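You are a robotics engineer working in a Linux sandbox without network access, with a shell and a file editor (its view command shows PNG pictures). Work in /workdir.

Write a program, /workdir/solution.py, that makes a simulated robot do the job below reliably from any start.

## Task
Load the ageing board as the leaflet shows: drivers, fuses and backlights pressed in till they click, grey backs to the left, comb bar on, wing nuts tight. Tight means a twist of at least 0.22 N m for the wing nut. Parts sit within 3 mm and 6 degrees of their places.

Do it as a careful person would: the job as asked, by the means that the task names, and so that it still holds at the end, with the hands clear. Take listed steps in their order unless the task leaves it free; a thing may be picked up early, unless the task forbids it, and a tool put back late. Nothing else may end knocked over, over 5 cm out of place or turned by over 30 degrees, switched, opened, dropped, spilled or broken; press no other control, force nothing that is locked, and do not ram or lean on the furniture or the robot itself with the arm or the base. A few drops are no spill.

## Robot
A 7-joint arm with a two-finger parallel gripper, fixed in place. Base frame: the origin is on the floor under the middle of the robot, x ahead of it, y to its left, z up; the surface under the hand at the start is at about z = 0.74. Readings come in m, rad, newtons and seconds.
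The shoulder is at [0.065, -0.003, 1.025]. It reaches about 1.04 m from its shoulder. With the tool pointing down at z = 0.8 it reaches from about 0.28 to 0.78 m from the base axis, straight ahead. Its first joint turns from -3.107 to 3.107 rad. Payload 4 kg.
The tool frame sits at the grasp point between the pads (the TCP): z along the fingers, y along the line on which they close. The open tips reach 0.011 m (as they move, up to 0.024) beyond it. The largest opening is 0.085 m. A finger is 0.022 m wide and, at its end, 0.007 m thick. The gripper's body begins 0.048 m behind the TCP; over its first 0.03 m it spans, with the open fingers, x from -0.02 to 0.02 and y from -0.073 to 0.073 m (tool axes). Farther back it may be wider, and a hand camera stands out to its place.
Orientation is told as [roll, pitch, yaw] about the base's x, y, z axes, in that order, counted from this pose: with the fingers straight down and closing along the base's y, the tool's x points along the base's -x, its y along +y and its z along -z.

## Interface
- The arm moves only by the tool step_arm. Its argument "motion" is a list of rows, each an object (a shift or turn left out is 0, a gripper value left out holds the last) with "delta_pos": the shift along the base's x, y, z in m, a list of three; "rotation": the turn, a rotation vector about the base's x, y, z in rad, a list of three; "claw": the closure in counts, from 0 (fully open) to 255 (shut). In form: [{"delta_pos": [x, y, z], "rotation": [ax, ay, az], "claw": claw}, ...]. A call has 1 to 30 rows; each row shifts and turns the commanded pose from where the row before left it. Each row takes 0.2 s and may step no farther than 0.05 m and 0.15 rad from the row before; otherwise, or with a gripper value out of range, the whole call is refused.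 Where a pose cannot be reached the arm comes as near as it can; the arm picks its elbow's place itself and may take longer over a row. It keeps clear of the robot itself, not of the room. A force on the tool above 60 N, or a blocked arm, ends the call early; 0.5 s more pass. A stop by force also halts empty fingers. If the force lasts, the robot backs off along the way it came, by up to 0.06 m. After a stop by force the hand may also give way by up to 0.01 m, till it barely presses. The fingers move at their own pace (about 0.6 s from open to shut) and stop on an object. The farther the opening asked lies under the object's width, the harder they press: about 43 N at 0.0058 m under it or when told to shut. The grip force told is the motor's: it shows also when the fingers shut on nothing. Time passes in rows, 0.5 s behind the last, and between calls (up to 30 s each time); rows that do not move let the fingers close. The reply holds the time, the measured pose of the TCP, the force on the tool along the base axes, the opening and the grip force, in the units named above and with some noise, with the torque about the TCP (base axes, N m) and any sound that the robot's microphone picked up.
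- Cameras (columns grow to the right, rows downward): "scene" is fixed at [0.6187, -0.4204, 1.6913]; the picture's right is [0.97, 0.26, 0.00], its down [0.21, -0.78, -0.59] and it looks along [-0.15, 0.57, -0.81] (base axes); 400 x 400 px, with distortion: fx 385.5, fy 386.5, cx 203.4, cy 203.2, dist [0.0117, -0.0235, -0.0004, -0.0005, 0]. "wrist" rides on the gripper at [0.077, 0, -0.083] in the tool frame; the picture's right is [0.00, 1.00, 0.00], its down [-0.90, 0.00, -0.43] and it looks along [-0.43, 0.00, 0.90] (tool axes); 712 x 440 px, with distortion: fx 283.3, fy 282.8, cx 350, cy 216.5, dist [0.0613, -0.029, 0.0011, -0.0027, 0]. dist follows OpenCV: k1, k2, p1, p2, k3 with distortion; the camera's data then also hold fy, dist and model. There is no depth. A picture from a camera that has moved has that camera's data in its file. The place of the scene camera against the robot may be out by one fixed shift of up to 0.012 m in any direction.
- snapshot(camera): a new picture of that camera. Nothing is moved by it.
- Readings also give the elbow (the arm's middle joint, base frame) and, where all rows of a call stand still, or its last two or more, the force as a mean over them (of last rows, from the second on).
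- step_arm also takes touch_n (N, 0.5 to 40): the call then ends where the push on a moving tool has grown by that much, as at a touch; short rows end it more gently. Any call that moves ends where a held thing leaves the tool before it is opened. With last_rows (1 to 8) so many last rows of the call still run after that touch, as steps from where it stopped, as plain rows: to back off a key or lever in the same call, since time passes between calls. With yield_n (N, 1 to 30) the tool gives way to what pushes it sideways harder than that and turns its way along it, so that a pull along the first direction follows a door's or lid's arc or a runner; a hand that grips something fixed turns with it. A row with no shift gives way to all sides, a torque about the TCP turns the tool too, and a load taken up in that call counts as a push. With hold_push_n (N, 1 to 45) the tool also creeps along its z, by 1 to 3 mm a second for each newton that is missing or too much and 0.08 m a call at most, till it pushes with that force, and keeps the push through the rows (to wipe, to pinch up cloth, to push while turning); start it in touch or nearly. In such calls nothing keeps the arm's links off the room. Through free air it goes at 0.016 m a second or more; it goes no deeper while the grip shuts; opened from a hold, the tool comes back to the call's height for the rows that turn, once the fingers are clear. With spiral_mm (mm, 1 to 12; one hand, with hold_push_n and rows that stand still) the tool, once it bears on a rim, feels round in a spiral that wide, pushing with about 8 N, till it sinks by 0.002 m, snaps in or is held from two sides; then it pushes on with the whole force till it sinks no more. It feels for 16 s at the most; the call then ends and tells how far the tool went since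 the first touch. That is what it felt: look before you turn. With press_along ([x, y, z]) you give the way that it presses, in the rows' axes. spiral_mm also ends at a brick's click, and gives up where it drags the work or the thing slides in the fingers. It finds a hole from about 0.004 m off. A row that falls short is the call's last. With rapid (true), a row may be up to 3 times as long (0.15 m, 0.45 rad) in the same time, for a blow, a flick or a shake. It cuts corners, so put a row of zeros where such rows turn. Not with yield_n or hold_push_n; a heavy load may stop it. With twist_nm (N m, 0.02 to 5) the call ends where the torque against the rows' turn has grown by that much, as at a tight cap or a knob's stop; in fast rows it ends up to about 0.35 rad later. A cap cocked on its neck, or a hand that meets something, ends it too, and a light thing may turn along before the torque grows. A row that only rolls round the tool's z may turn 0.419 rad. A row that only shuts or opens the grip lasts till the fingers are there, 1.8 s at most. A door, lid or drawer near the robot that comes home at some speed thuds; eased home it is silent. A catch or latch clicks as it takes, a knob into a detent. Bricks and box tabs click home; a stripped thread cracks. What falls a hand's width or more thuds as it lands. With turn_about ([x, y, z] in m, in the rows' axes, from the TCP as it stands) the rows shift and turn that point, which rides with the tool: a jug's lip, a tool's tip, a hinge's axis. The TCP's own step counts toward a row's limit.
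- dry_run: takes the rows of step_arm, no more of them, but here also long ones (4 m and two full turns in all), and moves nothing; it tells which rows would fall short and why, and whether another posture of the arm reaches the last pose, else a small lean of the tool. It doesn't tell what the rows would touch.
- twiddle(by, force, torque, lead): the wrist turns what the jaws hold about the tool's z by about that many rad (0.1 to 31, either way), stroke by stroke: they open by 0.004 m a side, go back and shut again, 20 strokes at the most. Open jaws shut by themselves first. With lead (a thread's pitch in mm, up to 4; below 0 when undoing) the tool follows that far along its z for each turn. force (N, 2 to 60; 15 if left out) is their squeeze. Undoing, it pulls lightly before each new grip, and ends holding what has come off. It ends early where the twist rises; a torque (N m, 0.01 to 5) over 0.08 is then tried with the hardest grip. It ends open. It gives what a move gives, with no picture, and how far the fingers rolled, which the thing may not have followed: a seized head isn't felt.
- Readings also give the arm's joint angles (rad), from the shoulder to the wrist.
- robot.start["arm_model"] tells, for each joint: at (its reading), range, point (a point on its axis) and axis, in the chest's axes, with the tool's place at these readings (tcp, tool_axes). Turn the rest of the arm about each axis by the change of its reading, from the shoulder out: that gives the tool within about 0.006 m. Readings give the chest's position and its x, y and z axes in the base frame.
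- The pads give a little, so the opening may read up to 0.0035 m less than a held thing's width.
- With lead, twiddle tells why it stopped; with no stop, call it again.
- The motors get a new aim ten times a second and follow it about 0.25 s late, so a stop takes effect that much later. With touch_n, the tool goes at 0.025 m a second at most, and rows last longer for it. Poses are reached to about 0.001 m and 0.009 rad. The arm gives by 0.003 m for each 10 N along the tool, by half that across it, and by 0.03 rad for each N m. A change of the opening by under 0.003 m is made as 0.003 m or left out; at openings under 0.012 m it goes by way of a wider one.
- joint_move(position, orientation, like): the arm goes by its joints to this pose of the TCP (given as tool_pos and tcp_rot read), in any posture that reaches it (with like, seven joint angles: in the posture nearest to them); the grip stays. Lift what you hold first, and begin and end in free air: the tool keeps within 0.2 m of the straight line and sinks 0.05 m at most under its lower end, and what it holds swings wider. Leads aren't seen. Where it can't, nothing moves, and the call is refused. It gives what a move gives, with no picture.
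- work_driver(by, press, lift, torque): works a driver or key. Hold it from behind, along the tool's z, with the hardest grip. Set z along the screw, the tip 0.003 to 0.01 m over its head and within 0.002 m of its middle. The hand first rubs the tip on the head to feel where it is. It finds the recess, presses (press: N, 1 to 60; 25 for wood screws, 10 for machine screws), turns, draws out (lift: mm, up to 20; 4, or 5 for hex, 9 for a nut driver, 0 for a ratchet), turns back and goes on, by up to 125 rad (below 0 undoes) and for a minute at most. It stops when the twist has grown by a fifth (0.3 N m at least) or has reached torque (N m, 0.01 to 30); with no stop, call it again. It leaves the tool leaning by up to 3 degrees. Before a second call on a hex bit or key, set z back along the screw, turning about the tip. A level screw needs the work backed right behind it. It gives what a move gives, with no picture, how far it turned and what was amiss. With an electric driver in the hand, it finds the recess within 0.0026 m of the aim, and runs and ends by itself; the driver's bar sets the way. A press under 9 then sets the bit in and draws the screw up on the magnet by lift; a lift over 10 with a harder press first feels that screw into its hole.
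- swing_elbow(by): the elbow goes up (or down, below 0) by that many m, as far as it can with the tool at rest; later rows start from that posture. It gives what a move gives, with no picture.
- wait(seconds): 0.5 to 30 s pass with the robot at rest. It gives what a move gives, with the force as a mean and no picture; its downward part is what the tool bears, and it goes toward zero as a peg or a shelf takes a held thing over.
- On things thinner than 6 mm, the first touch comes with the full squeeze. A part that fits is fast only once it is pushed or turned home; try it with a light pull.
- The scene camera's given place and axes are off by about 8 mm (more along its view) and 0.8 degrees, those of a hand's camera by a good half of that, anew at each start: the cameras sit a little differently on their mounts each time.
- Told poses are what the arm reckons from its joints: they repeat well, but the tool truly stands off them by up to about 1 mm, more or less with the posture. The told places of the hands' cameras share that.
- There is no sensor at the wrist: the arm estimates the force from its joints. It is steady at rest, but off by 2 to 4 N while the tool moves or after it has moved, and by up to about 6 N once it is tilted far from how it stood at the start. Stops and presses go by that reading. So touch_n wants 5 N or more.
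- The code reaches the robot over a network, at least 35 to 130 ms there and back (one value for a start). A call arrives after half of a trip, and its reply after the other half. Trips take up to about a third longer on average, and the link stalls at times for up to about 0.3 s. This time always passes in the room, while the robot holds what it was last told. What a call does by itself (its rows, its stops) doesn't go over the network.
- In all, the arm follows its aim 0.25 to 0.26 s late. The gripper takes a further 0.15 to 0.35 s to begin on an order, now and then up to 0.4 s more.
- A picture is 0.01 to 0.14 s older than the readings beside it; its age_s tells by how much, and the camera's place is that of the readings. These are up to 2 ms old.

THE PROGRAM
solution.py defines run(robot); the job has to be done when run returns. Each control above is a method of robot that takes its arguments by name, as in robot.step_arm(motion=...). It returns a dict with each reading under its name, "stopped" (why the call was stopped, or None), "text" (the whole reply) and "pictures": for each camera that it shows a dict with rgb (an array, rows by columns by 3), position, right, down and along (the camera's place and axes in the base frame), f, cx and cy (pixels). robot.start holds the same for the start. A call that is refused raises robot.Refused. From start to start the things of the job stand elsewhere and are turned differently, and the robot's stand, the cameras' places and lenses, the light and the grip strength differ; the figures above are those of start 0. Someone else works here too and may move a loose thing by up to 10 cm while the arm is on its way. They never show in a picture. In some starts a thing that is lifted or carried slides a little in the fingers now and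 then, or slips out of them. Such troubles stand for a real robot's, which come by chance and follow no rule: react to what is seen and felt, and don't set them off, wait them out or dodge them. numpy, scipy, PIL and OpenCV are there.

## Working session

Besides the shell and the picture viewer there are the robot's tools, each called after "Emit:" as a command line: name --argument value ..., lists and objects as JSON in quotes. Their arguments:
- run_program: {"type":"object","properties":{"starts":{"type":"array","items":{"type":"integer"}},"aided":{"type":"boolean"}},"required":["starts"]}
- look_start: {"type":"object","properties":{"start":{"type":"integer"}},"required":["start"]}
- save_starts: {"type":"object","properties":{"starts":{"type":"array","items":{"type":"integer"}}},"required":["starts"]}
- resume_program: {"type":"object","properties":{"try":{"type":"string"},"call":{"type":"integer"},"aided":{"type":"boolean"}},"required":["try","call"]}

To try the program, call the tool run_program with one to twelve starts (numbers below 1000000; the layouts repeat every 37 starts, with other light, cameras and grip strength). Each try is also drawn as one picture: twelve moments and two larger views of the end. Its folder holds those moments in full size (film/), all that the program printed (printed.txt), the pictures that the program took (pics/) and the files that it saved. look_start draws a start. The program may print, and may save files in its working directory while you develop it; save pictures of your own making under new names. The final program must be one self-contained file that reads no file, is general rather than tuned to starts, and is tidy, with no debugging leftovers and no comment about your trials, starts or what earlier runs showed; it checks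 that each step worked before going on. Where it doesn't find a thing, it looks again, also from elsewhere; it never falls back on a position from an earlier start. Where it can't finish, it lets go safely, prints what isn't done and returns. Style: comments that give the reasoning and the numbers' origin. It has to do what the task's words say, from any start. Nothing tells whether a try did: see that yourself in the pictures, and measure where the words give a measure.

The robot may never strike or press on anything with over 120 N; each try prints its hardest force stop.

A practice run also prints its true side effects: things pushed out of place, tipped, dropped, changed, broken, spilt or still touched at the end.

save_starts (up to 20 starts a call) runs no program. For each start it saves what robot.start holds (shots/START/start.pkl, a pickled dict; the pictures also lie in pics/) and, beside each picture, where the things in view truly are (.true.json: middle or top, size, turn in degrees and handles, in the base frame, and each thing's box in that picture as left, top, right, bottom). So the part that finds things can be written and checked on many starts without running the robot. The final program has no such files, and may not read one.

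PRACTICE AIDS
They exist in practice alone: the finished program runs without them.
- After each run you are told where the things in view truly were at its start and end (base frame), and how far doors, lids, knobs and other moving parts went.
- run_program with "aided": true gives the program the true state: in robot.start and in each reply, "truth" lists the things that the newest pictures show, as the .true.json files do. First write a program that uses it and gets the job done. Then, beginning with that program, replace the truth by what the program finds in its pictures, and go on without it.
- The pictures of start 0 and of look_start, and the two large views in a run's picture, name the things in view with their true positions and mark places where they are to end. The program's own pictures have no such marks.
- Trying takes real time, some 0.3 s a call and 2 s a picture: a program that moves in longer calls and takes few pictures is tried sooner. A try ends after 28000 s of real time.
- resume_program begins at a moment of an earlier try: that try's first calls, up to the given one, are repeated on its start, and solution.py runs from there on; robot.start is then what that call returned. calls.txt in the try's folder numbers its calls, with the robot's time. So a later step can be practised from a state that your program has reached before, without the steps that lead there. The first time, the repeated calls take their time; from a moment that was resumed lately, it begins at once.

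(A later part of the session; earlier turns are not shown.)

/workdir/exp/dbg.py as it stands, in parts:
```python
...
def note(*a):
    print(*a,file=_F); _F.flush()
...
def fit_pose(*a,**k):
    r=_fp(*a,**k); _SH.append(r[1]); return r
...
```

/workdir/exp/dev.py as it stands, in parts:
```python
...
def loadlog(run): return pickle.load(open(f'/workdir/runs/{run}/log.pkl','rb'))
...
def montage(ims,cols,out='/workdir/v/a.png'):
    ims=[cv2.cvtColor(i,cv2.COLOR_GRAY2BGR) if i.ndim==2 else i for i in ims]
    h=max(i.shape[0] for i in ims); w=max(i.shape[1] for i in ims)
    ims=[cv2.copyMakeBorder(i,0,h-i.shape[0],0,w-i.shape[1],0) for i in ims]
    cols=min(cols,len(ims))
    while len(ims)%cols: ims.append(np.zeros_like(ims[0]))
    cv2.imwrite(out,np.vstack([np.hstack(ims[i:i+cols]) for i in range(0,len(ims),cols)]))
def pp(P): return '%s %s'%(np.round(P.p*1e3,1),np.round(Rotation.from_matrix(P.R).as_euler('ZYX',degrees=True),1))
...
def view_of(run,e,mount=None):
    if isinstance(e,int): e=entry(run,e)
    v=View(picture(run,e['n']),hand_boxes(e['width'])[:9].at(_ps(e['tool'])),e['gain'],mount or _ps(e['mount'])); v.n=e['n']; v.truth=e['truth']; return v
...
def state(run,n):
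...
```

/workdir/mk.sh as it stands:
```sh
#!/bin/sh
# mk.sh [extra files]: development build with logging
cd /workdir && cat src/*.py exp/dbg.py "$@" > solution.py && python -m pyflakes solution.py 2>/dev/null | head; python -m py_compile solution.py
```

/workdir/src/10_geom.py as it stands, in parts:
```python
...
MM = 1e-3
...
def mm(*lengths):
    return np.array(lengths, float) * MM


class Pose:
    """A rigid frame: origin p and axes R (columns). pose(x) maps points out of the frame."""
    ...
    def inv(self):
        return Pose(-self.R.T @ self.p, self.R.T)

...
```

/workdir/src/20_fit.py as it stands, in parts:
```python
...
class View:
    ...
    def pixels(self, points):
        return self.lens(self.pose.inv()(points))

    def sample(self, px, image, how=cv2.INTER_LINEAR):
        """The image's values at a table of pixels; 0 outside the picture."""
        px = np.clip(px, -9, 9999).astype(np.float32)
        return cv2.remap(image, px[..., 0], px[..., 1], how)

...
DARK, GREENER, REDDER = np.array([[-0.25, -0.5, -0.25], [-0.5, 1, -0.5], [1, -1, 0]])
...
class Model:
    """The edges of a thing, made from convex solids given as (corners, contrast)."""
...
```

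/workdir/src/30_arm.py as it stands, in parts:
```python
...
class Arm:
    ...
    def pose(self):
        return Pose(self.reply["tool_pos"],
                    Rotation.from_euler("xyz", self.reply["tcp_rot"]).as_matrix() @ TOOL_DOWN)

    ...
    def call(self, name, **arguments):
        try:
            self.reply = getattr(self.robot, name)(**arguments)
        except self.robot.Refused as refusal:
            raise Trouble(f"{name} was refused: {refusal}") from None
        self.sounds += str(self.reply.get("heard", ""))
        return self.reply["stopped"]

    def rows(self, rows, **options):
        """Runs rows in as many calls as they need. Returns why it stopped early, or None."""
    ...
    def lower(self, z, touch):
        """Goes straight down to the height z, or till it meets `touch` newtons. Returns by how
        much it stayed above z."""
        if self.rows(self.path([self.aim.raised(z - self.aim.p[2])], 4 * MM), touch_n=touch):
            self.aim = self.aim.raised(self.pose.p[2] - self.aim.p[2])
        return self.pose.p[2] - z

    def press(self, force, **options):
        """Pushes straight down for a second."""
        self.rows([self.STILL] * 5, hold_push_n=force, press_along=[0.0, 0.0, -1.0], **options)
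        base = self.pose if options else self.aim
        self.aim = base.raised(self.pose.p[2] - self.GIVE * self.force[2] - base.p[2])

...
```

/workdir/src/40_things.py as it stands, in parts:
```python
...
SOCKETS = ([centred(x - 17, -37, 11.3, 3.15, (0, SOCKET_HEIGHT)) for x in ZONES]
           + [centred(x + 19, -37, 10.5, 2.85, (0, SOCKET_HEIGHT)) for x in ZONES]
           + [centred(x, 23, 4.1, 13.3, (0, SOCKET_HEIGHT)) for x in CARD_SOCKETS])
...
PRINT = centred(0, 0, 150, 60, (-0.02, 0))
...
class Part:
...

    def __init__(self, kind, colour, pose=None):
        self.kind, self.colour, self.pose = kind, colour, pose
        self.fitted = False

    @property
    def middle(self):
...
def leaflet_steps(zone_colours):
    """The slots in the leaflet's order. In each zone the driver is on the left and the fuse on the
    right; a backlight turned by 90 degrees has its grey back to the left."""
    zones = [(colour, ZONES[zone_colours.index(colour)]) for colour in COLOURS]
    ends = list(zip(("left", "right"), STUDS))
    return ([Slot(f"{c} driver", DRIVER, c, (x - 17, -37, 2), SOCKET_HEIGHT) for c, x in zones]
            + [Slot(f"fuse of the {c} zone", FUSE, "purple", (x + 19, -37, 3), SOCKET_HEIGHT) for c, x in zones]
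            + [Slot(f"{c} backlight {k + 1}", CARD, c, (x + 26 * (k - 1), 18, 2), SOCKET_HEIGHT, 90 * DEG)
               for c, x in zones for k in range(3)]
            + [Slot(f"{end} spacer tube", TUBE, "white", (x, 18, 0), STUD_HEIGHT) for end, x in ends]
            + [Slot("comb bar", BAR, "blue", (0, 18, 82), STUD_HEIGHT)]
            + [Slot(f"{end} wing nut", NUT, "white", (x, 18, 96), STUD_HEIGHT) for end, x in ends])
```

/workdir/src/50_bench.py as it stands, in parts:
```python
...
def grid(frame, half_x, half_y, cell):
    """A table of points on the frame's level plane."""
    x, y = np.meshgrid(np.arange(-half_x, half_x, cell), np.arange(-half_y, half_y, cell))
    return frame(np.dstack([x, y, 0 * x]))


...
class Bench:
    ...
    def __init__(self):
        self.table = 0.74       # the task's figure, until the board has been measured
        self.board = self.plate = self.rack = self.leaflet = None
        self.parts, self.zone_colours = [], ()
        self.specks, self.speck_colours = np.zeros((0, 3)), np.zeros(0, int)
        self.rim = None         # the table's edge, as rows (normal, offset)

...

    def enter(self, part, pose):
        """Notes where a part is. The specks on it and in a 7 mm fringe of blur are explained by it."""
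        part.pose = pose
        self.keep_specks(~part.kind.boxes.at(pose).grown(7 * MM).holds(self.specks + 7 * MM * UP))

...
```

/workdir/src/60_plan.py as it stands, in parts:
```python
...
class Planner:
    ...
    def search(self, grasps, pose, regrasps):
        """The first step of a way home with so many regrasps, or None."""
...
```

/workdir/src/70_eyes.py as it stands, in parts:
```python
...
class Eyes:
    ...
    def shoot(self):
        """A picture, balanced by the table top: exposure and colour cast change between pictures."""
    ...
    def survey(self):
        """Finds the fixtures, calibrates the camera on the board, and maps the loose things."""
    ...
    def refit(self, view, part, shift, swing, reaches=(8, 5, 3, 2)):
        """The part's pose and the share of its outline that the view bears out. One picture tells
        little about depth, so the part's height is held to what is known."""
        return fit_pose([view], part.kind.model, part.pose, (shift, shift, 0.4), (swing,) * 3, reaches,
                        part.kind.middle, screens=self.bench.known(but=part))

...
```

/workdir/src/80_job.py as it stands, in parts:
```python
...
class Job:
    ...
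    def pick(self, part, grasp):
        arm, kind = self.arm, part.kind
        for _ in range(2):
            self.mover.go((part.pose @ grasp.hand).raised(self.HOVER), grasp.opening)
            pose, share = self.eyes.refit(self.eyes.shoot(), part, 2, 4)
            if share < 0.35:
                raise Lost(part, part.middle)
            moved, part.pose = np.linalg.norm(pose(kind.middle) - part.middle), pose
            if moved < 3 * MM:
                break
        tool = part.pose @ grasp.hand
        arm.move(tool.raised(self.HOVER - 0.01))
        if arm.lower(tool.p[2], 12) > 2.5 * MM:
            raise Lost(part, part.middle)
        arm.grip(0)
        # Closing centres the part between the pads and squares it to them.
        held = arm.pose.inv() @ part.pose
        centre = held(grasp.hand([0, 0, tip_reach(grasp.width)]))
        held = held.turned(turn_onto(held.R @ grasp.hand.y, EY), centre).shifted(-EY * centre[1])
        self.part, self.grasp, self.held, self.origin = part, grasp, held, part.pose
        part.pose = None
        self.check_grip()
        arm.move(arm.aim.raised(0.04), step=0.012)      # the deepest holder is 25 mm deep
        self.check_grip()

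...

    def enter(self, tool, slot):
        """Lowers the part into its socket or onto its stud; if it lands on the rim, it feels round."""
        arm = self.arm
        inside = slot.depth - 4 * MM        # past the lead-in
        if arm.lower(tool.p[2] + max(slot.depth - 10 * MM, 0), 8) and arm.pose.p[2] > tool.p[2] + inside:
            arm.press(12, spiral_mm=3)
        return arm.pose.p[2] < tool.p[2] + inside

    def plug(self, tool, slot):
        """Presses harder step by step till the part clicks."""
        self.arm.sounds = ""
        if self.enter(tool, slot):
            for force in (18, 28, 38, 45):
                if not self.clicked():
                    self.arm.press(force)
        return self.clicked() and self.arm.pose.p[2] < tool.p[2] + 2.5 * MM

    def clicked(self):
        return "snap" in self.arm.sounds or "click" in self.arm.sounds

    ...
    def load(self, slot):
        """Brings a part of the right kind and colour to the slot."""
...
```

```bash
cd /workdir && R=$(ls -d runs/*_start0 | tail -1) && sed -n '/== white driver/,$p' $R/log.txt | grep -v picture | grep -v "^    #[0-9]* [0-9]* t=.*[0-9] $" | cut -c1-260 | head -120
```

```text
== white driver
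  plan driver w=24 open=34 pick yaw -30 lean 5 -> stage yaw -0 lean -5 at [123. 575. 746.] tilt 90 hand [ 0.  19.  16.6] (2.7s)
  refit #72 driver share 1.00 moved [-0.1 -0.3  0.1] rot [-0.2 -0.  -0.1] TRUTH white dri d=[-0.  -1.   0.1] tilt 99/100 yaw -110.0 (0.0s)
    #74 7{'touch_n': 12} t=117 p=[704.3 129.6 767.8] e=[-0.4 -0.2 -0.6] er=[-0.   0.  -0.1] F=[ 3.1 -1.1  1.8] Tz=0.14 w=34.0 
  in_hand #80 foot d(tool)=[-0.1 -0.3 -0.1] rot [-0.1  0.3 -0. ] shares [0.75 0.84] TRUTH white dri d=[ 1.2 -0.8  0.3] tilt 90/90 yaw -12.0 (0.0s)
    #82 8{'touch_n': 6} t=131 p=[119.5 558.5 765.8] e=[-0.3  0.4  2.7] er=[-0.   0.2  0. ] F=[3.1 0.1 6. ] Tz=0.17 w=24.0 
  examine for white driver at [120. 560. 740.]
  match #88 white driver n=43 score 0.99 [122.9 574.3 747.2] [-12.1  -0.5  91.7] TRUTH white dri d=[ 1.2 -0.8  0.2] tilt 90/92 yaw -12.0 (0.6s)
  plan driver w=30 open=40 pick yaw -91 lean 60 -> stage yaw -149 lean -30 at [114. 645. 752.] tilt 90 hand [-14.9  15.7  15. ] (4.6s)
  refit #98 driver share 1.00 moved [ 0.6 -0.6 -0.1] rot [-0.2  0.5  0.1] TRUTH white dri d=[ 0.6 -0.2  0.3] tilt 90/91 yaw -12.0 (0.0s)
    #100 7{'touch_n': 12} t=162 p=[106.3 562.  761.6] e=[ 0.5  0.2 -0.8] er=[-0.  0.  0.] F=[1.4 4.9 0.3] Tz=-0.61 w=39.5 
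  in_hand #104 foot d(tool)=[-0.2 -0.2 -0. ] rot [-0.  -0.2 -0. ] shares [0.89 0.89] TRUTH white dri d=[ 0.6 -0.2 -0.2] tilt 90/90 yaw 110.0 (0.0s)
    #106 8{'touch_n': 6} t=171 p=[105.3 626.6 766.5] e=[0.2 0.8 2.6] er=[ 0.3 -0.1 -0.2] F=[ 3.9 -1.4  7.1] Tz=0.57 w=30.0 
  examine for white driver at [100. 640. 740.]
  match #112 white driver n=29 score 0.95 [113.7 645.7 751.4] [  55.7   89.5 -145.8] TRUTH white dri d=[ 0.2 -0.3  0.7] tilt 90/90 yaw -158.0 (0.5s)
  plan driver w=14 open=24 pick yaw -61 lean 50 -> HOME yaw -77 lean -40 at [430. 282. 763.] tilt 0 hand [-15.3  -0.   31.6] (0.1s)
  refit #118 driver share 0.96 moved [ 0.4 -0.1  0.1] rot [-0.7  0.3 -0.2] TRUTH white dri d=[-0.2 -0.2  0.6] tilt 90/90 yaw -158.0 (0.0s)
    #120 7{'touch_n': 12} t=192 p=[ 85.2 633.9 766.1] e=[ 0.4 -0.4 -0.6] er=[ 0.1 -0.   0. ] F=[1.  4.4 1.2] Tz=-0.3 w=24.0 
  in_hand #126 foot d(tool)=[-0.5 -0.1 -0. ] rot [ 0.1 -0.6 -0.1] shares [0.82 0.85] TRUTH white dri d=[ 0.9 -1.4  0.2] tilt 0/0 yaw 135.0 (0.0s)
  board_near #126 d=[0.3 0.1 0.3] (0.0s)
  line_up tool home [441.1 271.3 794.9] (0.2s)
    #128 4{'touch_n': 8} t=205 p=[441.9 272.1 803.3] e=[1.  0.7 8.4] er=[-0.1 -0.1  0.1] F=[ 3.7 -0.8  3.2] Tz=0.46 w=14.0 ['touch']
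    #129 5{'hold_push_n': 12, 'spiral_mm': 3} t=209 p=[439.6 270.2 796.1] e=[-1.3 -1.2 -7.2] er=[0.8 1.  0.1] F=[ 3.68 -0.39  9.93] Tz=0.41 w=14.0 ['the tool went since the first touch: [-0.0019, -0.0016, -0.0072]', 'stopped in row 5: it sank and bears again, 
    #130 5{'hold_push_n': 18} t=211 p=[440.  270.4 795.8] e=[0.4 0.2 4.3] er=[0.4 0.2 0.1] F=[ 1.53 -1.83 15.87] Tz=0.49 w=14.0 
    #131 5{'hold_push_n': 28} t=212 p=[439.9 270.5 794.8] e=[0.3 0.3 6.3] er=[0.5 0.1 0.2] F=[-0.41 -3.96 26.05] Tz=0.41 w=14.0 ['heard: snap']
  seat white driver True d=[-1.2 -0.8 -0.1] (0.0s)
  refit #136 driver share 0.95 moved [-1.5 -0.1  0.2] rot [ 1.2  1.1 -1.1] TRUTH white dri d=[ 0.6 -1.   0.8] tilt 0/2 yaw 135.0 (0.0s)
== green driver
  plan driver w=24 open=34 pick yaw -24 lean 55 -> HOME yaw 19 lean -36 at [485. 227. 763.] tilt 0 hand [-0.  17.4 33.2] (0.2s)
  refit #140 driver share 0.88 moved [ 1.  -0.9 -0. ] rot [-2.6 -8.5 -0.2] TRUTH green dri d=[-0.9 -0.3  0.3] tilt 90/100 yaw -110.0 (0.0s)
    #142 7{'touch_n': 12} t=227 p=[552.1  41.7 760.5] e=[-0.1  0.4 -0.2] er=[-0.2 -0.   0.2] F=[ 1.3  5.2 -1.2] Tz=-0.76 w=33.5 
  in_hand #148 foot d(tool)=[-2.4 -0.4  1.3] rot [-0.1 -9.7 -0. ] shares [0.71 0.94] TRUTH green dri d=[0.6 0.  0.1] tilt 10/10 yaw -44.0 (0.0s)
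  board_near #148 d=[-0.3 -0.4  0.2] (0.0s)
  line_up tool home [495.1 236.5 799.4] (0.4s)
    #150 3{'touch_n': 8} t=240 p=[494.3 235.5 800.2] e=[-0.8 -0.9  0.8] er=[-0.2  0.2 -0.1] F=[-0.8 -0.5  5.7] Tz=0.13 w=24.0 
    #151 5{'hold_push_n': 18} t=242 p=[494.4 235.7 799.9] e=[-0.7 -0.7  0.5] er=[-0.4  0.4 -0.2] F=[-2.62 -1.74 16.14] Tz=0.07 w=24.0 
    #152 5{'hold_push_n': 28} t=243 p=[494.1 236.  798.8] e=[-1.  -0.4  6.3] er=[-0.5  0.3  0. ] F=[-4.47 -3.45 25.63] Tz=0.21 w=24.0 ['heard: snap']
  seat green driver True d=[-1.  -0.5 -0.6] (0.0s)
  refit #157 driver share 0.99 moved [-1.2 -1.2  0.2] rot [ 0.5 -0.2  0.2] TRUTH green dri d=[0.2 0.1 0.7] tilt 0/0 yaw -44.0 (0.0s)
== orange driver
  plan driver w=24 open=34 pick yaw 119 lean -25 -> stage yaw -30 lean -26 at [  7. 553. 746.] tilt 90 hand [ 0.  21.1 18. ] (4.2s)
  refit #160 driver share 0.92 moved [-0.2 -0.8 -0. ] rot [ 0.8  0.5 -0.5] TRUTH orange dr d=[-0.6  0.4  0.6] tilt 90/92 yaw 20.0 (0.0s)
    #162 7{'touch_n': 12} t=264 p=[ 820.  -123.4  766.6] e=[ 0.2  0.4 -0.8] er=[-0.   0.1 -0.1] F=[ 1.7  2.  -0.2] Tz=0.02 w=33.5 
  in_hand #168 foot d(tool)=[-0.5 -0.1  0.1] rot [ 0.  -0.2 -0.1] shares [0.78 0.86] TRUTH orange dr d=[0.8 0.4 0.7] tilt 89/90 yaw -30.0 (0.0s)
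    #170 8{'touch_n': 6} t=281 p=[ -0.6 537.8 767.2] e=[ 0.5 -0.1  2.6] er=[ 0.2 -0.  -0.1] F=[ 3.2 -1.2  3.6] Tz=0.06 w=24.0 
  examine for orange driver at [  0. 540. 740.]
  match #174 orange driver n=44 score 0.99 [  8.6 553.9 747.3] [-30.2   0.1  91.7] TRUTH orange dr d=[ 0.9 -0.   0.1] tilt 90/92 yaw -30.0 (0.5s)
  plan driver w=24 open=34 pick yaw -31 lean 60 -> HOME yaw 27 lean -32 at [540. 172. 763.] tilt 0 hand [-0.  16.2 34.9] (0.1s)
  refit #180 driver share 0.97 moved [-0.1 -0.2  0.1] rot [-0.8  0.5  0.2] TRUTH orange dr d=[1.  0.1 0. ] tilt 90/91 yaw -30.0 (0.0s)
    #182 7{'touch_n': 12} t=297 p=[ -9.  522.6 762.5] e=[ 0.1 -0.6 -0.5] er=[-0.  -0.1 -0. ] F=[3.3 4.1 3.4] Tz=0.22 w=33.5 
  in_hand #188 foot d(tool)=[0.5 0.  0.4] rot [ 0.  -0.8  0. ] shares [0.84 0.53] TRUTH orange dr d=[ 0.1 -0.3 -0.7] tilt 1/1 yaw -45.0 (0.0s)
  board_near #188 d=[-0.3 -0.4  0.2] (0.0s)
  line_up tool home [551.2 182.9 799.6] (0.3s)
    #190 3{'touch_n': 8} t=311 p=[550.8 182.8 800.6] e=[-0.4 -0.2  1. ] er=[-0.2  0.1 -0.1] F=[ 2.6 -2.4  3.4] Tz=0.0 w=24.0 
    #191 5{'hold_push_n': 18} t=312 p=[551.  182.8 800.3] e=[-0.2 -0.2  0.7] er=[-0.5  0.3 -0.1] F=[-0.97 -2.84 15.8 ] Tz=0.07 w=24.0 
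    #192 5{'hold_push_n': 28} t=314 p=[551.2 182.6 799.4] e=[ 0.  -0.4  6.4] er=[-0.6  0.5 -0.2] F=[-4.82 -3.72 26.05] Tz=0.0 w=24.0 ['heard: snap']
  seat orange driver True d=[ 0.  -0.3 -0.2] (0.0s)
  refit #197 driver share 1.00 moved [-1.  -1.2  0.2] rot [-0.3  0.5 -0.2] TRUTH orange dr d=[ 0.8 -0.7  0.6] tilt 0/1 yaw -45.0 (0.0s)
== fuse of the white zone
  plan fuse w=5 open=15 pick yaw -48 lean 0 -> HOME yaw -74 lean 0 at [455. 257. 764.] tilt 0 hand [-0.   0.  34.4] (0.1s)
  refit #201 fuse share 0.83 moved [-0.2 -1.3 -0. ] rot [ 4.  -5.1  1.1] TRUTH purple fu d=[-0.8  0.  -0.3] tilt 8/6 yaw -45.0 (0.0s)
    #203 7{'touch_n': 12} t=330 p=[667.   30.4 782.6] e=[0.2 0.2 1.1] er=[-0.3  0.1 -0.2] F=[1.8 1.6 1.1] Tz=-0.09 w=14.7 
  in_hand #209 foot d(tool)=[-0.1 -0.   0. ] rot [ 0.   0.3 -0. ] shares [0.7  0.84] TRUTH purple fu d=[-0.8 -0.8  0.1] tilt 2/0 yaw -45.0 (0.0s)
  board_near #209 d=[-0.  -0.1  0.2] (0.0s)
  line_up tool home [455.6 256.4 800.1] (0.1s)
    #211 3{'touch_n': 8} t=341 p=[455.4 255.7 805.9] e=[-0.3 -0.7  5.8] er=[-0.4  0.2  0.1] F=[ 0.5 -1.1  3.7] Tz=0.18 w=5.3 ['touch']
    #212 5{'hold_push_n': 12, 'spiral_mm': 3} t=353 p=[455.4 255.  804.8] e=[-0.3 -1.4 -1.1] er=[0.3 0.2 0.5] F=[ 2.16 -0.58  9.16] Tz=0.06 w=5.3 ['the tool went since the first touch: [0.0001, -0.0004, -0.0013]', 'stopped in row 5: it sank and bears again, or
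  seat fuse of the white zone False d=[-0.2 -1.4  4.7] (0.0s)
  in_hand #218 foot d(tool)=[0.  0.1 0.1] rot [-0.   0.2  0. ] shares [0.57 0.7 ] TRUTH purple fu d=[-0.  -0.5 -0.2] tilt 1/0 yaw -45.0 (0.0s)
  board_near #218 d=[-0.2 -0.2  0.3] (0.0s)
  line_up tool home [455.5 256.2 800.2] (0.1s)
    #220 3{'touch_n': 8} t=361 p=[454.8 256.  805.5] e=[-0.6 -0.4  5.3] er=[-0.1  0.   0.1] F=[3.5 0.6 0. ] Tz=0.21 w=5.3 ['touch']
    #221 5{'hold_push_n': 12, 'spiral_mm': 3} t=369 p=[452.5 254.7 804.9] e=[-2.9 -1.7 -0.6] er=[ 1.1 -2.9 -0.1] F=[ 2.71 -0.76  9.31] Tz=0.11 w=5.3 ['the tool went since the first touch: [-0.0025, -0.0014, -0.0006]', 'stopped in row 5: it sank and bears again
  seat fuse of the white zone False d=[-3.  -1.5  4.7] (0.0s)
  in_hand #227 foot d(tool)=[-0.5 -0.1 -0.1] rot [-0.  -0.1  0. ] shares [0.61 0.53] TRUTH purple fu d=[0.2 0.1 0.4] tilt 2/0 yaw -45.0 (0.0s)
  board_near #227 d=[ 0.1 -0.1  0.4] (0.0s)
  line_up tool home [456.1 256.  800.2] (0.1s)
    #229 3{'touch_n': 8} t=376 p=[455.5 255.  804.9] e=[-0.6 -1.   4.7] er=[ 0.1 -0.1  0. ] F=[4.6 1.1 1. ] Tz=0.12 w=5.3 ['touch']
    #230 5{'hold_push_n': 12, 'spiral_mm': 3} t=394 p=[455.1 255.1 804.1] e=[-1.  -0.9 -0.8] er=[-0.3 -0.7 -0.6] F=[2.12 0.92 9.06] Tz=0.04 w=5.3 ['the tool went since the first touch: [-0.0005, 0.0, -0.001]']
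  seat fuse of the white zone False d=[-1.  -0.9  3.9] (0.0s)
  !! Job.install: Trouble('it does not go in')
  !! Job.load: Trouble('it does not go in')
  in_hand #236 foot d(tool)=[-0.1  0.1  0. ] rot [0.  0.1 0. ] shares [0.71 0.8 ] TRUTH purple fu d=[-0.3 -0.9  0.2] tilt 6/6 yaw -44.0 (0.0s)
    #238 8{'touch_n': 6} t=404 p=[667.7  29.4 782.2] e=[ 0.3 -0.2  1.4] er=[-0.2 -0.  -0.2] F=[0.8 0.2 4.6] Tz=0.24 w=5.3 
END cpu 29
```

```bash
cd /workdir && cat > exp/t7.py <<'E'
exec(open('/workdir/exp/dev.py').read())
R='012_start0'; L=loadlog(R); print([e['n'] for e in L])
j=state(R,240); b=j.bench
ns=[21,23,25,27,29,126,136,148,157,188,197,209]
Vs=[view_of(R,n,j.eyes.mount) for n in ns]
v=Vs[-2]
# ortho image of the socket tops
ims=[]
for v in (Vs[2],Vs[3],Vs[6],Vs[8],Vs[10]):
    pts=grid(b.board@Pose(mm(60,-8,10)),0.06,0.05,0.00025); px=v.pixels(pts)
    im=np.clip(v.sample(px,v.rgb,cv2.INTER_CUBIC)[:,:,::-1]*2.2,0,255).astype('u1')
    for s in SOCKETS:
        lo,hi=((f(s,axis=0)[:2]-mm(0,-58))/0.00025 for f in (np.min,np.max))
        cv2.rectangle(im,tuple(np.rint(lo).astype(int)),tuple(np.rint(hi).astype(int)),(0,0,255),1)
    ims.append(im[::-1])
montage(ims,3)
for name,ss in (('drv',SOCKETS[:3]),('fuse',SOCKETS[3:6]),('card',SOCKETS[6:]),('print',[PRINT])):
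    M=Model([(s,DARK if name!='print' else GREENER) for s in ss])
    p,sh=fit_pose(Vs[:5],M,b.board,(3,3,0.01),(.01,.01,.01),(4,3,2)); print(name,pp(b.board.inv()@p),sh)
E
python exp/t7.py; python - <<'E'
import re,numpy as np
L=[l for l in open('/workdir/runs/012_start0/log.txt') if re.search(r' e=\[',l)]
E=np.array([[float(x) for x in re.search(r' e=\[([^\]]*)\]',l).group(1).split()] for l in L]); P=np.array([[float(x) for x in re.search(r' p=\[([^\]]*)\]',l).group(1).split()] for l in L])
d=np.diff(P,axis=0); vert=(np.linalg.norm(d[:,:2],axis=1)<2.5)&(abs(d[:,2])>5)
free=np.array(['hold' not in l and 'joint' not in l for l in L])
print('rms',E[free][:,:2].std(0),'mean',E[free][:,:2].mean(0)); k=np.nonzero(vert&free[1:]&free[:-1])[0]
print(len(k),np.corrcoef(E[k,:2].ravel(),E[k+1,:2].ravel())[0,1],E[k+1,:2].std(0))
for s in (1,-1):
    kk=k[np.sign(d[k,2])==s]; rad=P[kk+1,:2]/np.linalg.norm(P[kk+1,:2],axis=1,keepdims=True); er=(E[kk+1,:2]*rad).sum(1); et=E[kk+1,1]*rad[:,0]-E[kk+1,0]*rad[:,1]; et0=E[kk,1]*rad[:,0]-E[kk,0]*rad[:,1]; er0=(E[kk,:2]*rad).sum(1)
    print(s,len(kk),'radial',er.mean().round(2),er.std().round(2),np.corrcoef(er,er0)[0,1].round(2),'tang',et.mean().round(2),et.std().round(2),np.corrcoef(et,et0)[0,1].round(2))
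E
```

```text
[3, 5, 7, 9, 11, 13, 15, 17, 19, 21, 23, 25, 27, 29, 31, 33, 35, 37, 39, 41, 43, 45, 47, 49, 51, 53, 55, 59, 63, 65, 67, 69, 72, 80, 88, 90, 94, 98, 104, 112, 114, 116, 118, 126, 136, 140, 148, 157, 160, 168, 174, 176, 178, 180, 188, 197, 201, 209, 218, 227, 236]
drv [ 0. -0. -0.] [0. 0. 0.] 0.7373417721518988
fuse [ 0.1 -0.1 -0. ] [-0. -0.  0.] 0.7275862068965517
card [ 0.  -0.1  0. ] [-0. -0.  0.] 0.6096256684491979
print [ 0.1 -0.   0. ] [-0. -0.  0.] 0.9682034976152624
rms [0.55255807 0.46966822] mean [-2.82352941e-02  4.89804276e-18]
74 0.1874732282399202 [0.4528237  0.39902181]
1 30 radial 0.04 0.46 0.39 tang -0.09 0.38 0.08
-1 44 radial -0.08 0.44 0.19 tang 0.06 0.4 0.17
```

View /workdir/v/a.png

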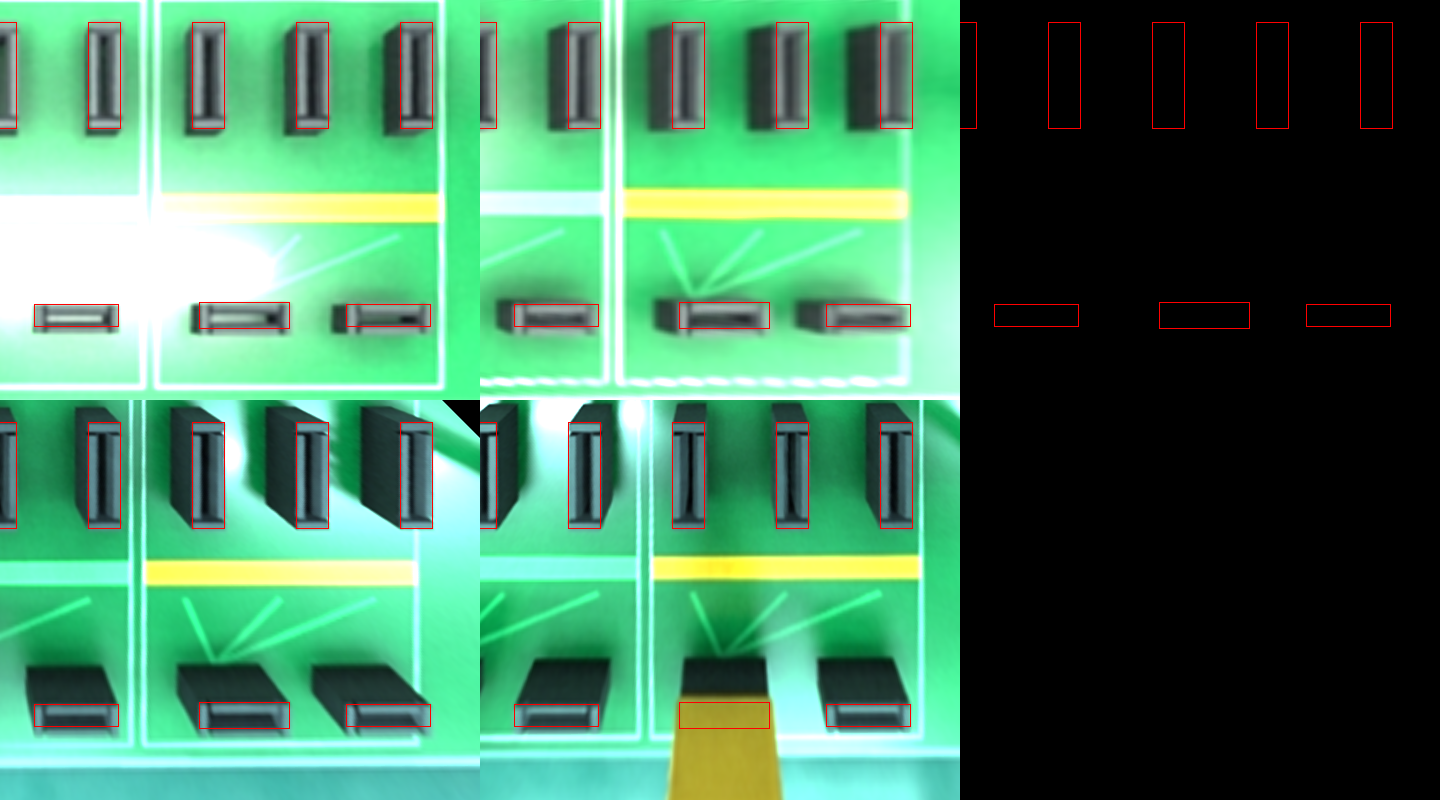

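```bash
cd /workdir && python - <<'E'
s=open('src/40_things.py').read()
s=s.replace("(x - 17, -37, 2)","(x - 17, -38, 2)").replace("(x + 19, -37, 3)","(x + 19, -38, 3)")
s=s.replace('''    def __init__(self, kind, colour, pose=None):
        self.kind, self.colour, self.pose = kind, colour, pose
        self.fitted = False
''','''    def __init__(self, kind, colour, pose=None):
        self.kind, self.colour, self.pose = kind, colour, pose
        self.fitted = False
        self.measured = False       # in depth, by several pictures; else its holder gave the pose
''')
open('src/40_things.py','w').write(s)
s=open('src/50_bench.py').read()
s=s.replace("        part.pose = pose\n        self.keep","        part.pose, part.measured = pose, True\n        self.keep")
open('src/50_bench.py','w').write(s)
s=open('src/80_job.py').read()
s=s.replace("self.eyes.refit(self.eyes.shoot(), part, 2, 4)","self.eyes.refit(self.eyes.shoot(), part, 2, 0.7 if part.measured else 4)")
i=s.index("    def enter(self"); j=s.index("    def clicked")
s=s[:i]+'''    def enter(self, tool, slot):
        """Lowers the part into its socket or onto its stud; if it lands on the rim, it feels round.
        Returns whether it got past the rim."""
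        arm, rim = self.arm, tool.p[2] + slot.depth - 0.8 * MM
        arm.lower(max(tool.p[2], rim - 9 * MM), 8)
        if arm.pose.p[2] > rim:
            arm.press(12, spiral_mm=3)
        return arm.pose.p[2] < rim

    def plug(self, tool, slot):
        """Presses harder step by step till the part clicks."""
        self.arm.sounds = ""
        if self.enter(tool, slot):
            for force in (20, 30, 38, 45):
                if not self.clicked():
                    self.arm.press(force)
        return self.clicked() and self.arm.pose.p[2] < tool.p[2] + 2.5 * MM

'''+s[j:]
open('src/80_job.py','w').write(s)
E
cat > exp/x1.py <<'E'
_steps=leaflet_steps
def leaflet_steps(z):
    s=_steps(z); return [s[k] for k in (3,6,10,15,16,17,18,19)]
def _work(self):
    self.eyes.survey(); self.undone=[]
    for slot in leaflet_steps(self.bench.zone_colours): self.load(slot)
Job.work=_work
def _nut(self):
    v=self.eyes.shoot(); note('   ',[{k:t[k] for k in ('centre','yaw','tilt','foot_top_z')} for t in v.truth if 'nut' in t['name']], self.arm.reply["joint angles"][6], self.arm.reply['wrist_torque'])
def _screw(self,tool,slot):
    arm=self.arm
    arm.lower(tool.p[2]+slot.depth-6*MM,6); _nut(self)
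    arm.press(6); _nut(self)
    if 'left' in slot.name:
        for k in range(3):
            arm.call('twiddle',by=8,force=15,torque=0.35,lead=1.25); arm.aim=arm.pose; note(arm.reply['text'][-700:]); _nut(self)
    else:
        for k in range(2):
            arm.rows([{'rotation':[0,0,-0.2]}]*5,hold_push_n=6,press_along=[0.,0.,-1.],twist_nm=0.4); _nut(self)
        arm.aim=arm.pose
        for k in range(3):
            arm.call('twiddle',by=25,force=30,torque=0.35,lead=1.25); arm.aim=arm.pose; note(arm.reply['text'][-700:]); _nut(self)
    return True
Job.screw_on=_screw
E
./mk.sh exp/x1.py
```

```text
(no output)
```

Emit:
run_program --starts '[2]' --aided true

```text
start 2: the program ran to its end; ended at 169 s after 110 calls; force stops 0; side effects: none; picture: runs/013_start2/film.png
truly, at the start (base frame, m): blue comb bar middle [0.328, -0.122, 0.747], turned 92.0 degrees; silver spacer tube middle [0.552, -0.315, 0.785], turned -90.0 degrees; silver spacer tube middle [0.552, -0.395, 0.785], turned -90.0 degrees; white plug-in backlight middle [0.47, 0.271, 0.786], turned -90.0 degrees; white plug-in backlight middle [0.545, 0.334, 0.786], turned -90.0 degrees; white plug-in backlight middle [0.395, 0.204, 0.786], turned -90.0 degrees; green plug-in backlight middle [0.395, 0.334, 0.786], turned -90.0 degrees; green plug-in backlight middle [0.545, 0.204, 0.786], turned -90.0 degrees; green plug-in backlight middle [0.47, 0.336, 0.786], turned -90.0 degrees; orange plug-in backlight middle [0.545, 0.269, 0.786], turned -90.0 degrees; orange plug-in backlight middle [0.47, 0.204, 0.786], turned -90.0 degrees; orange plug-in backlight middle [0.395, 0.269, 0.786], turned -90.0 degrees; green driver block middle [0.726, -0.416, 0.747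], turned -96.0 degrees; orange driver block middle [0.317, -0.383, 0.747], turned 127.0 degrees; white driver block middle [0.406, -0.193, 0.747], turned -127.0 degrees; purple fuse middle [0.445, -0.3, 0.757], turned -90.0 degrees
truly, at the end (base frame, m): blue comb bar middle [0.328, -0.122, 0.747], turned 92.0 degrees; silver spacer tube middle [0.552, -0.315, 0.785], turned -90.0 degrees; silver spacer tube middle [0.552, -0.395, 0.785], turned -90.0 degrees; white plug-in backlight middle [0.47, 0.271, 0.786], turned -90.0 degrees; white plug-in backlight middle [0.545, 0.334, 0.786], turned -90.0 degrees; white plug-in backlight middle [0.394, 0.226, 0.769], turned 96.0 degrees; green plug-in backlight middle [0.395, 0.334, 0.786], turned -90.0 degrees; green plug-in backlight middle [0.545, 0.204, 0.786], turned -90.0 degrees; green plug-in backlight middle [0.47, 0.336, 0.786], turned -90.0 degrees; orange plug-in backlight middle [0.545, 0.269, 0.786], turned -90.0 degrees; orange plug-in backlight middle [0.47, 0.204, 0.786], turned -90.0 degrees; orange plug-in backlight middle [0.395, 0.272, 0.786], turned -90.0 degrees; green driver block middle [0.726, -0.416, 0.747], turned -96.0 degrees; orange driver block middle [0.317, -0.383, 0.747], turned 127.0 degrees; white driver block middle [0.406, -0.193, 0.747], turned -127.0 degrees; purple fuse middle [0.452, 0.009, 0.775], turned 90.0 degrees
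Stopped: it does not go in.
The board is loaded.
```

```bash
cd /workdir && cat > lg.sh <<'E'
#!/bin/sh
# lg.sh start from-pattern [width]: the newest log of a start, without plain moves
R=$(ls -d /workdir/runs/*_start$1 | tail -1); echo $R
sed -n "/$2/,\$p" $R/log.txt | grep -v picture | grep -v "^    #[0-9]* [0-9]* t=.*[0-9] $" | sed 's/ er=\[[^]]*\]//; s/ (0.[0-9]s)//; s/  */ /g' | cut -c1-${3:-220}
E
chmod +x lg.sh; ./lg.sh 2 CAL 330
```

```text
/workdir/runs/013_start2
CAL mount [ 1.6 -2.1 6.4] [-0.1 0.6 -0.4] board [490.9 -50.2 758.9] [-90.2 -0.1 0. ]
SURVEY ['[306.1 -12.4 -17.5] [-0. 0.1 -0. ]', '[-321.1 -20.8 -15.9] [-0. 0.2 -0. ]', '[-36.5 144.1 -21.1] [-3.5 0.1 -0. ]'] specks 1050 cards ['w', 'o', 'g', 'o', 'w', 'o', 'g', 'g', 'w'] (3.8s)
== fuse of the white zone
 plan fuse w=5 open=15 pick yaw -56 lean 0 -> HOME yaw 89 lean -0 at [453. 9. 762.] tilt 0 hand [ 0. -0. 34.4]
 refit #36 fuse share 0.88 moved [-1.2 -0.7 0. ] rot [ 1. -2.7 2.1] TRUTH purple fu d=[0.2 1.9 1.8] tilt 8/3 yaw -90.0
 #38 7{'touch_n': 12} t=69 p=[ 443.7 -303. 779.5] e=[-0.1 -0.6 -0.1] F=[-0.9 -0.6 1.6] Tz=0.05 w=14.8 
 in_hand #44 foot d(tool)=[ 0.2 -0. -0. ] rot [ 0. 0.8 -0. ] shares [0.66 0.79] TRUTH purple fu d=[-1.1 0.8 1.7] tilt 1/1 yaw 90.0
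 board_near #44 d=[-0.5 -0.1 1.6]
 line_up tool home [452.5 9.8 798. ]
 #46 3{'touch_n': 8} t=84 p=[453.1 9.8 802.5] e=[ 0.7 -0.1 4.5] F=[0.6 0.4 1.4] Tz=0.02 w=5.3 ['touch']
 #47 5{'hold_push_n': 20} t=85 p=[453. 9.7 801.6] e=[ 0.6 -0.2 -0.9] F=[-2.76 -0.62 17.16] Tz=0.04 w=5.3 
 #48 5{'hold_push_n': 30} t=87 p=[452.9 9.5 797.3] e=[ 0.5 -0.4 3.6] F=[-4.25 -0.9 25.89] Tz=0.1 w=5.3 ['heard: snap']
 seat fuse of the white zone True d=[ 0.4 -0.3 -0.7]
 refit #53 fuse share 1.00 moved [-0.5 -0.5 0.1] rot [-0.4 -0.6 0.9] TRUTH purple fu d=[-0.5 0.6 3.2] tilt 0/1 yaw 90.0
== white backlight 1
 plan backlight w=38 open=48 pick yaw 62 lean 0 -> HOME yaw 84 lean -0 at [509. 54. 761.] tilt 0 hand [-0. 0. 90.9]
 refit #57 backlight share 0.93 moved [-0.9 -0.6 0.1] rot [ 3.8 0.9 -0.7] TRUTH white plu d=[ 0. -1.6 1.2] tilt 2/4 yaw -90.0
 #59 7{'touch_n': 12} t=99 p=[396. 202.4 832.6] e=[ 0.3 -0.1 -0.5] F=[-0.9 -0.6 2. ] Tz=0.05 w=47.9 
 in_hand #65 foot d(tool)=[ 0.5 -0.3 0.1] rot [0.1 0.1 0.1] shares [0.69 0.76] TRUTH white plu d=[-0.8 -0.8 1.6] tilt 3/0 yaw -89.0
 board_near #65 d=[-1. 0. 0.5]
 line_up tool home [508.3 53.7 851.8]
 #67 3{'touch_n': 8} t=109 p=[509. 53.4 860.3] e=[ 0.8 -0.3 8.5] F=[0.7 0.1 1.1] Tz=0.05 w=38.1 ['touch']
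 #68 5{'hold_push_n': 12, 'spiral_mm': 3} t=115 p=[512.7 49.5 850.1] e=[ 4.5 -4.2 -10.2] F=[-1.4 -0.7 8.16] Tz=0.06 w=38.1 ['the tool went since the first touch: [0.0035, -0.004, -0.0102]', 'stopped in row 5: it sank and bears again, or is held from two sides; the commanded pose is now the measured one']
 #69 5{'hold_push_n': 20} t=117 p=[512.7 49.7 850.1] e=[0. 0.2 3.8] F=[-5.42 -1.79 17.26] Tz=0.04 w=38.1 
 #70 5{'hold_push_n': 30} t=118 p=[512.8 50.4 849.9] e=[0.1 0.9 7.7] F=[-8.35 -1.88 28.62] Tz=0.01 w=38.1 
 #71 5{'hold_push_n': 38} t=120 p=[513.2 51.8 849.2] e=[ 0.5 2.3 12.5] F=[-9.96 -0.69 36.59] Tz=0.09 w=38.1 
 #72 5{'hold_push_n': 45} t=122 p=[513.2 54. 843.7] e=[ 0.5 4.5 11.3] F=[-11.59 1.15 40.94] Tz=0.23 w=38.1 
 seat white backlight 1 False d=[ 4.9 0.3 -8.1]
 in_hand #79 foot d(tool)=[0. 0. 0.] rot [0. 0. 0.] shares [0.39 0.54] TRUTH white plu d=[-1.3 -3. 8.1] tilt 7/0 yaw -89.0
 board_near #79 d=[-0.3 0.1 0.4]
 line_up tool home [509. 53.8 851.6]
 #81 3{'touch_n': 8} t=130 p=[508.6 53.5 850.4] e=[-0.5 -0.2 -1.2] F=[-1. -1.1 1.5] Tz=0.21 w=38.1 
 #82 5{'hold_push_n': 20} t=132 p=[509.8 54. 843.4] e=[ 0.7 0.3 -8.2] F=[-3.54 -1.77 12.09] Tz=0.14 w=38.1 
 #83 5{'hold_push_n': 30} t=133 p=[509.8 54.3 843.3] e=[0.7 0.6 5.5] F=[-8.19 -1.45 28.48] Tz=0.12 w=38.1 
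 #84 5{'hold_push_n': 38} t=135 p=[509.7 57.2 842.7] e=[ 0.6 3.5 12.5] F=[-10.07 0.18 35.81] Tz=0.04 w=38.1 
 #85 5{'hold_push_n': 45} t=137 p=[510. 60. 833.8] e=[0.9 6.3 7.6] F=[-9.73 4.63 38.46] Tz=0.02 w=38.1 
 seat white backlight 1 False d=[ 1. 6.2 -17.8]
 in_hand #92 foot d(tool)=[0. 0. 0.] rot [0. 0. 0.] shares [0.19 0.37] TRUTH white plu d=[-0.9 -3.9 18. ] tilt 14/0 yaw -90.0
 board_near #92 d=[-0.5 -0.3 0.5]
 line_up tool home [508.8 53.4 851.8]
 #94 3{'touch_n': 8} t=145 p=[508.8 53.1 851. ] e=[-0.1 -0.2 -0.8] F=[-0.3 -0.1 1. ] Tz=0.13 w=38.1 
 #95 5{'hold_push_n': 20} t=147 p=[509.2 53.8 833.3] e=[ 0.3 0.5 -18.5] F=[-1.93 -0.66 5.02] Tz=0.07 w=38.1 
 #96 5{'hold_push_n': 30} t=148 p=[508.9 56.9 832.3] e=[0. 3.6 1.3] F=[-8.05 1.11 26.29] Tz=-0.04 w=38.1 
 #97 5{'hold_push_n': 38} t=150 p=[509.1 62.5 828.4] e=[0.2 9.2 8.2] F=[-9.44 6.61 34.22] Tz=0.02 w=38.1 
 #98 5{'hold_push_n': 45} t=152 p=[509.4 65. 817.8] e=[ 0.5 11.7 5.1] F=[-9.71 13.99 36.41] Tz=-0.1 w=38.1 
 seat white backlight 1 False d=[ 0.6 11.6 -34. ]
 !! Job.install: Trouble('it does not go in')
 !! Job.load: Trouble('it does not go in')
 in_hand #105 foot d(tool)=[0. 0. 0.] rot [0. 0. 0.] shares [0.38 0.52] TRUTH white plu d=[-0.6 -5.7 27.9] tilt 27/4 yaw -90.0
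 #107 8{'touch_n': 6} t=165 p=[396.2 201.4 830.4] e=[ 0.3 -0.7 -0.4] F=[-0.3 0. 1.9] Tz=0.18 w=38.1 
END cpu 5
```

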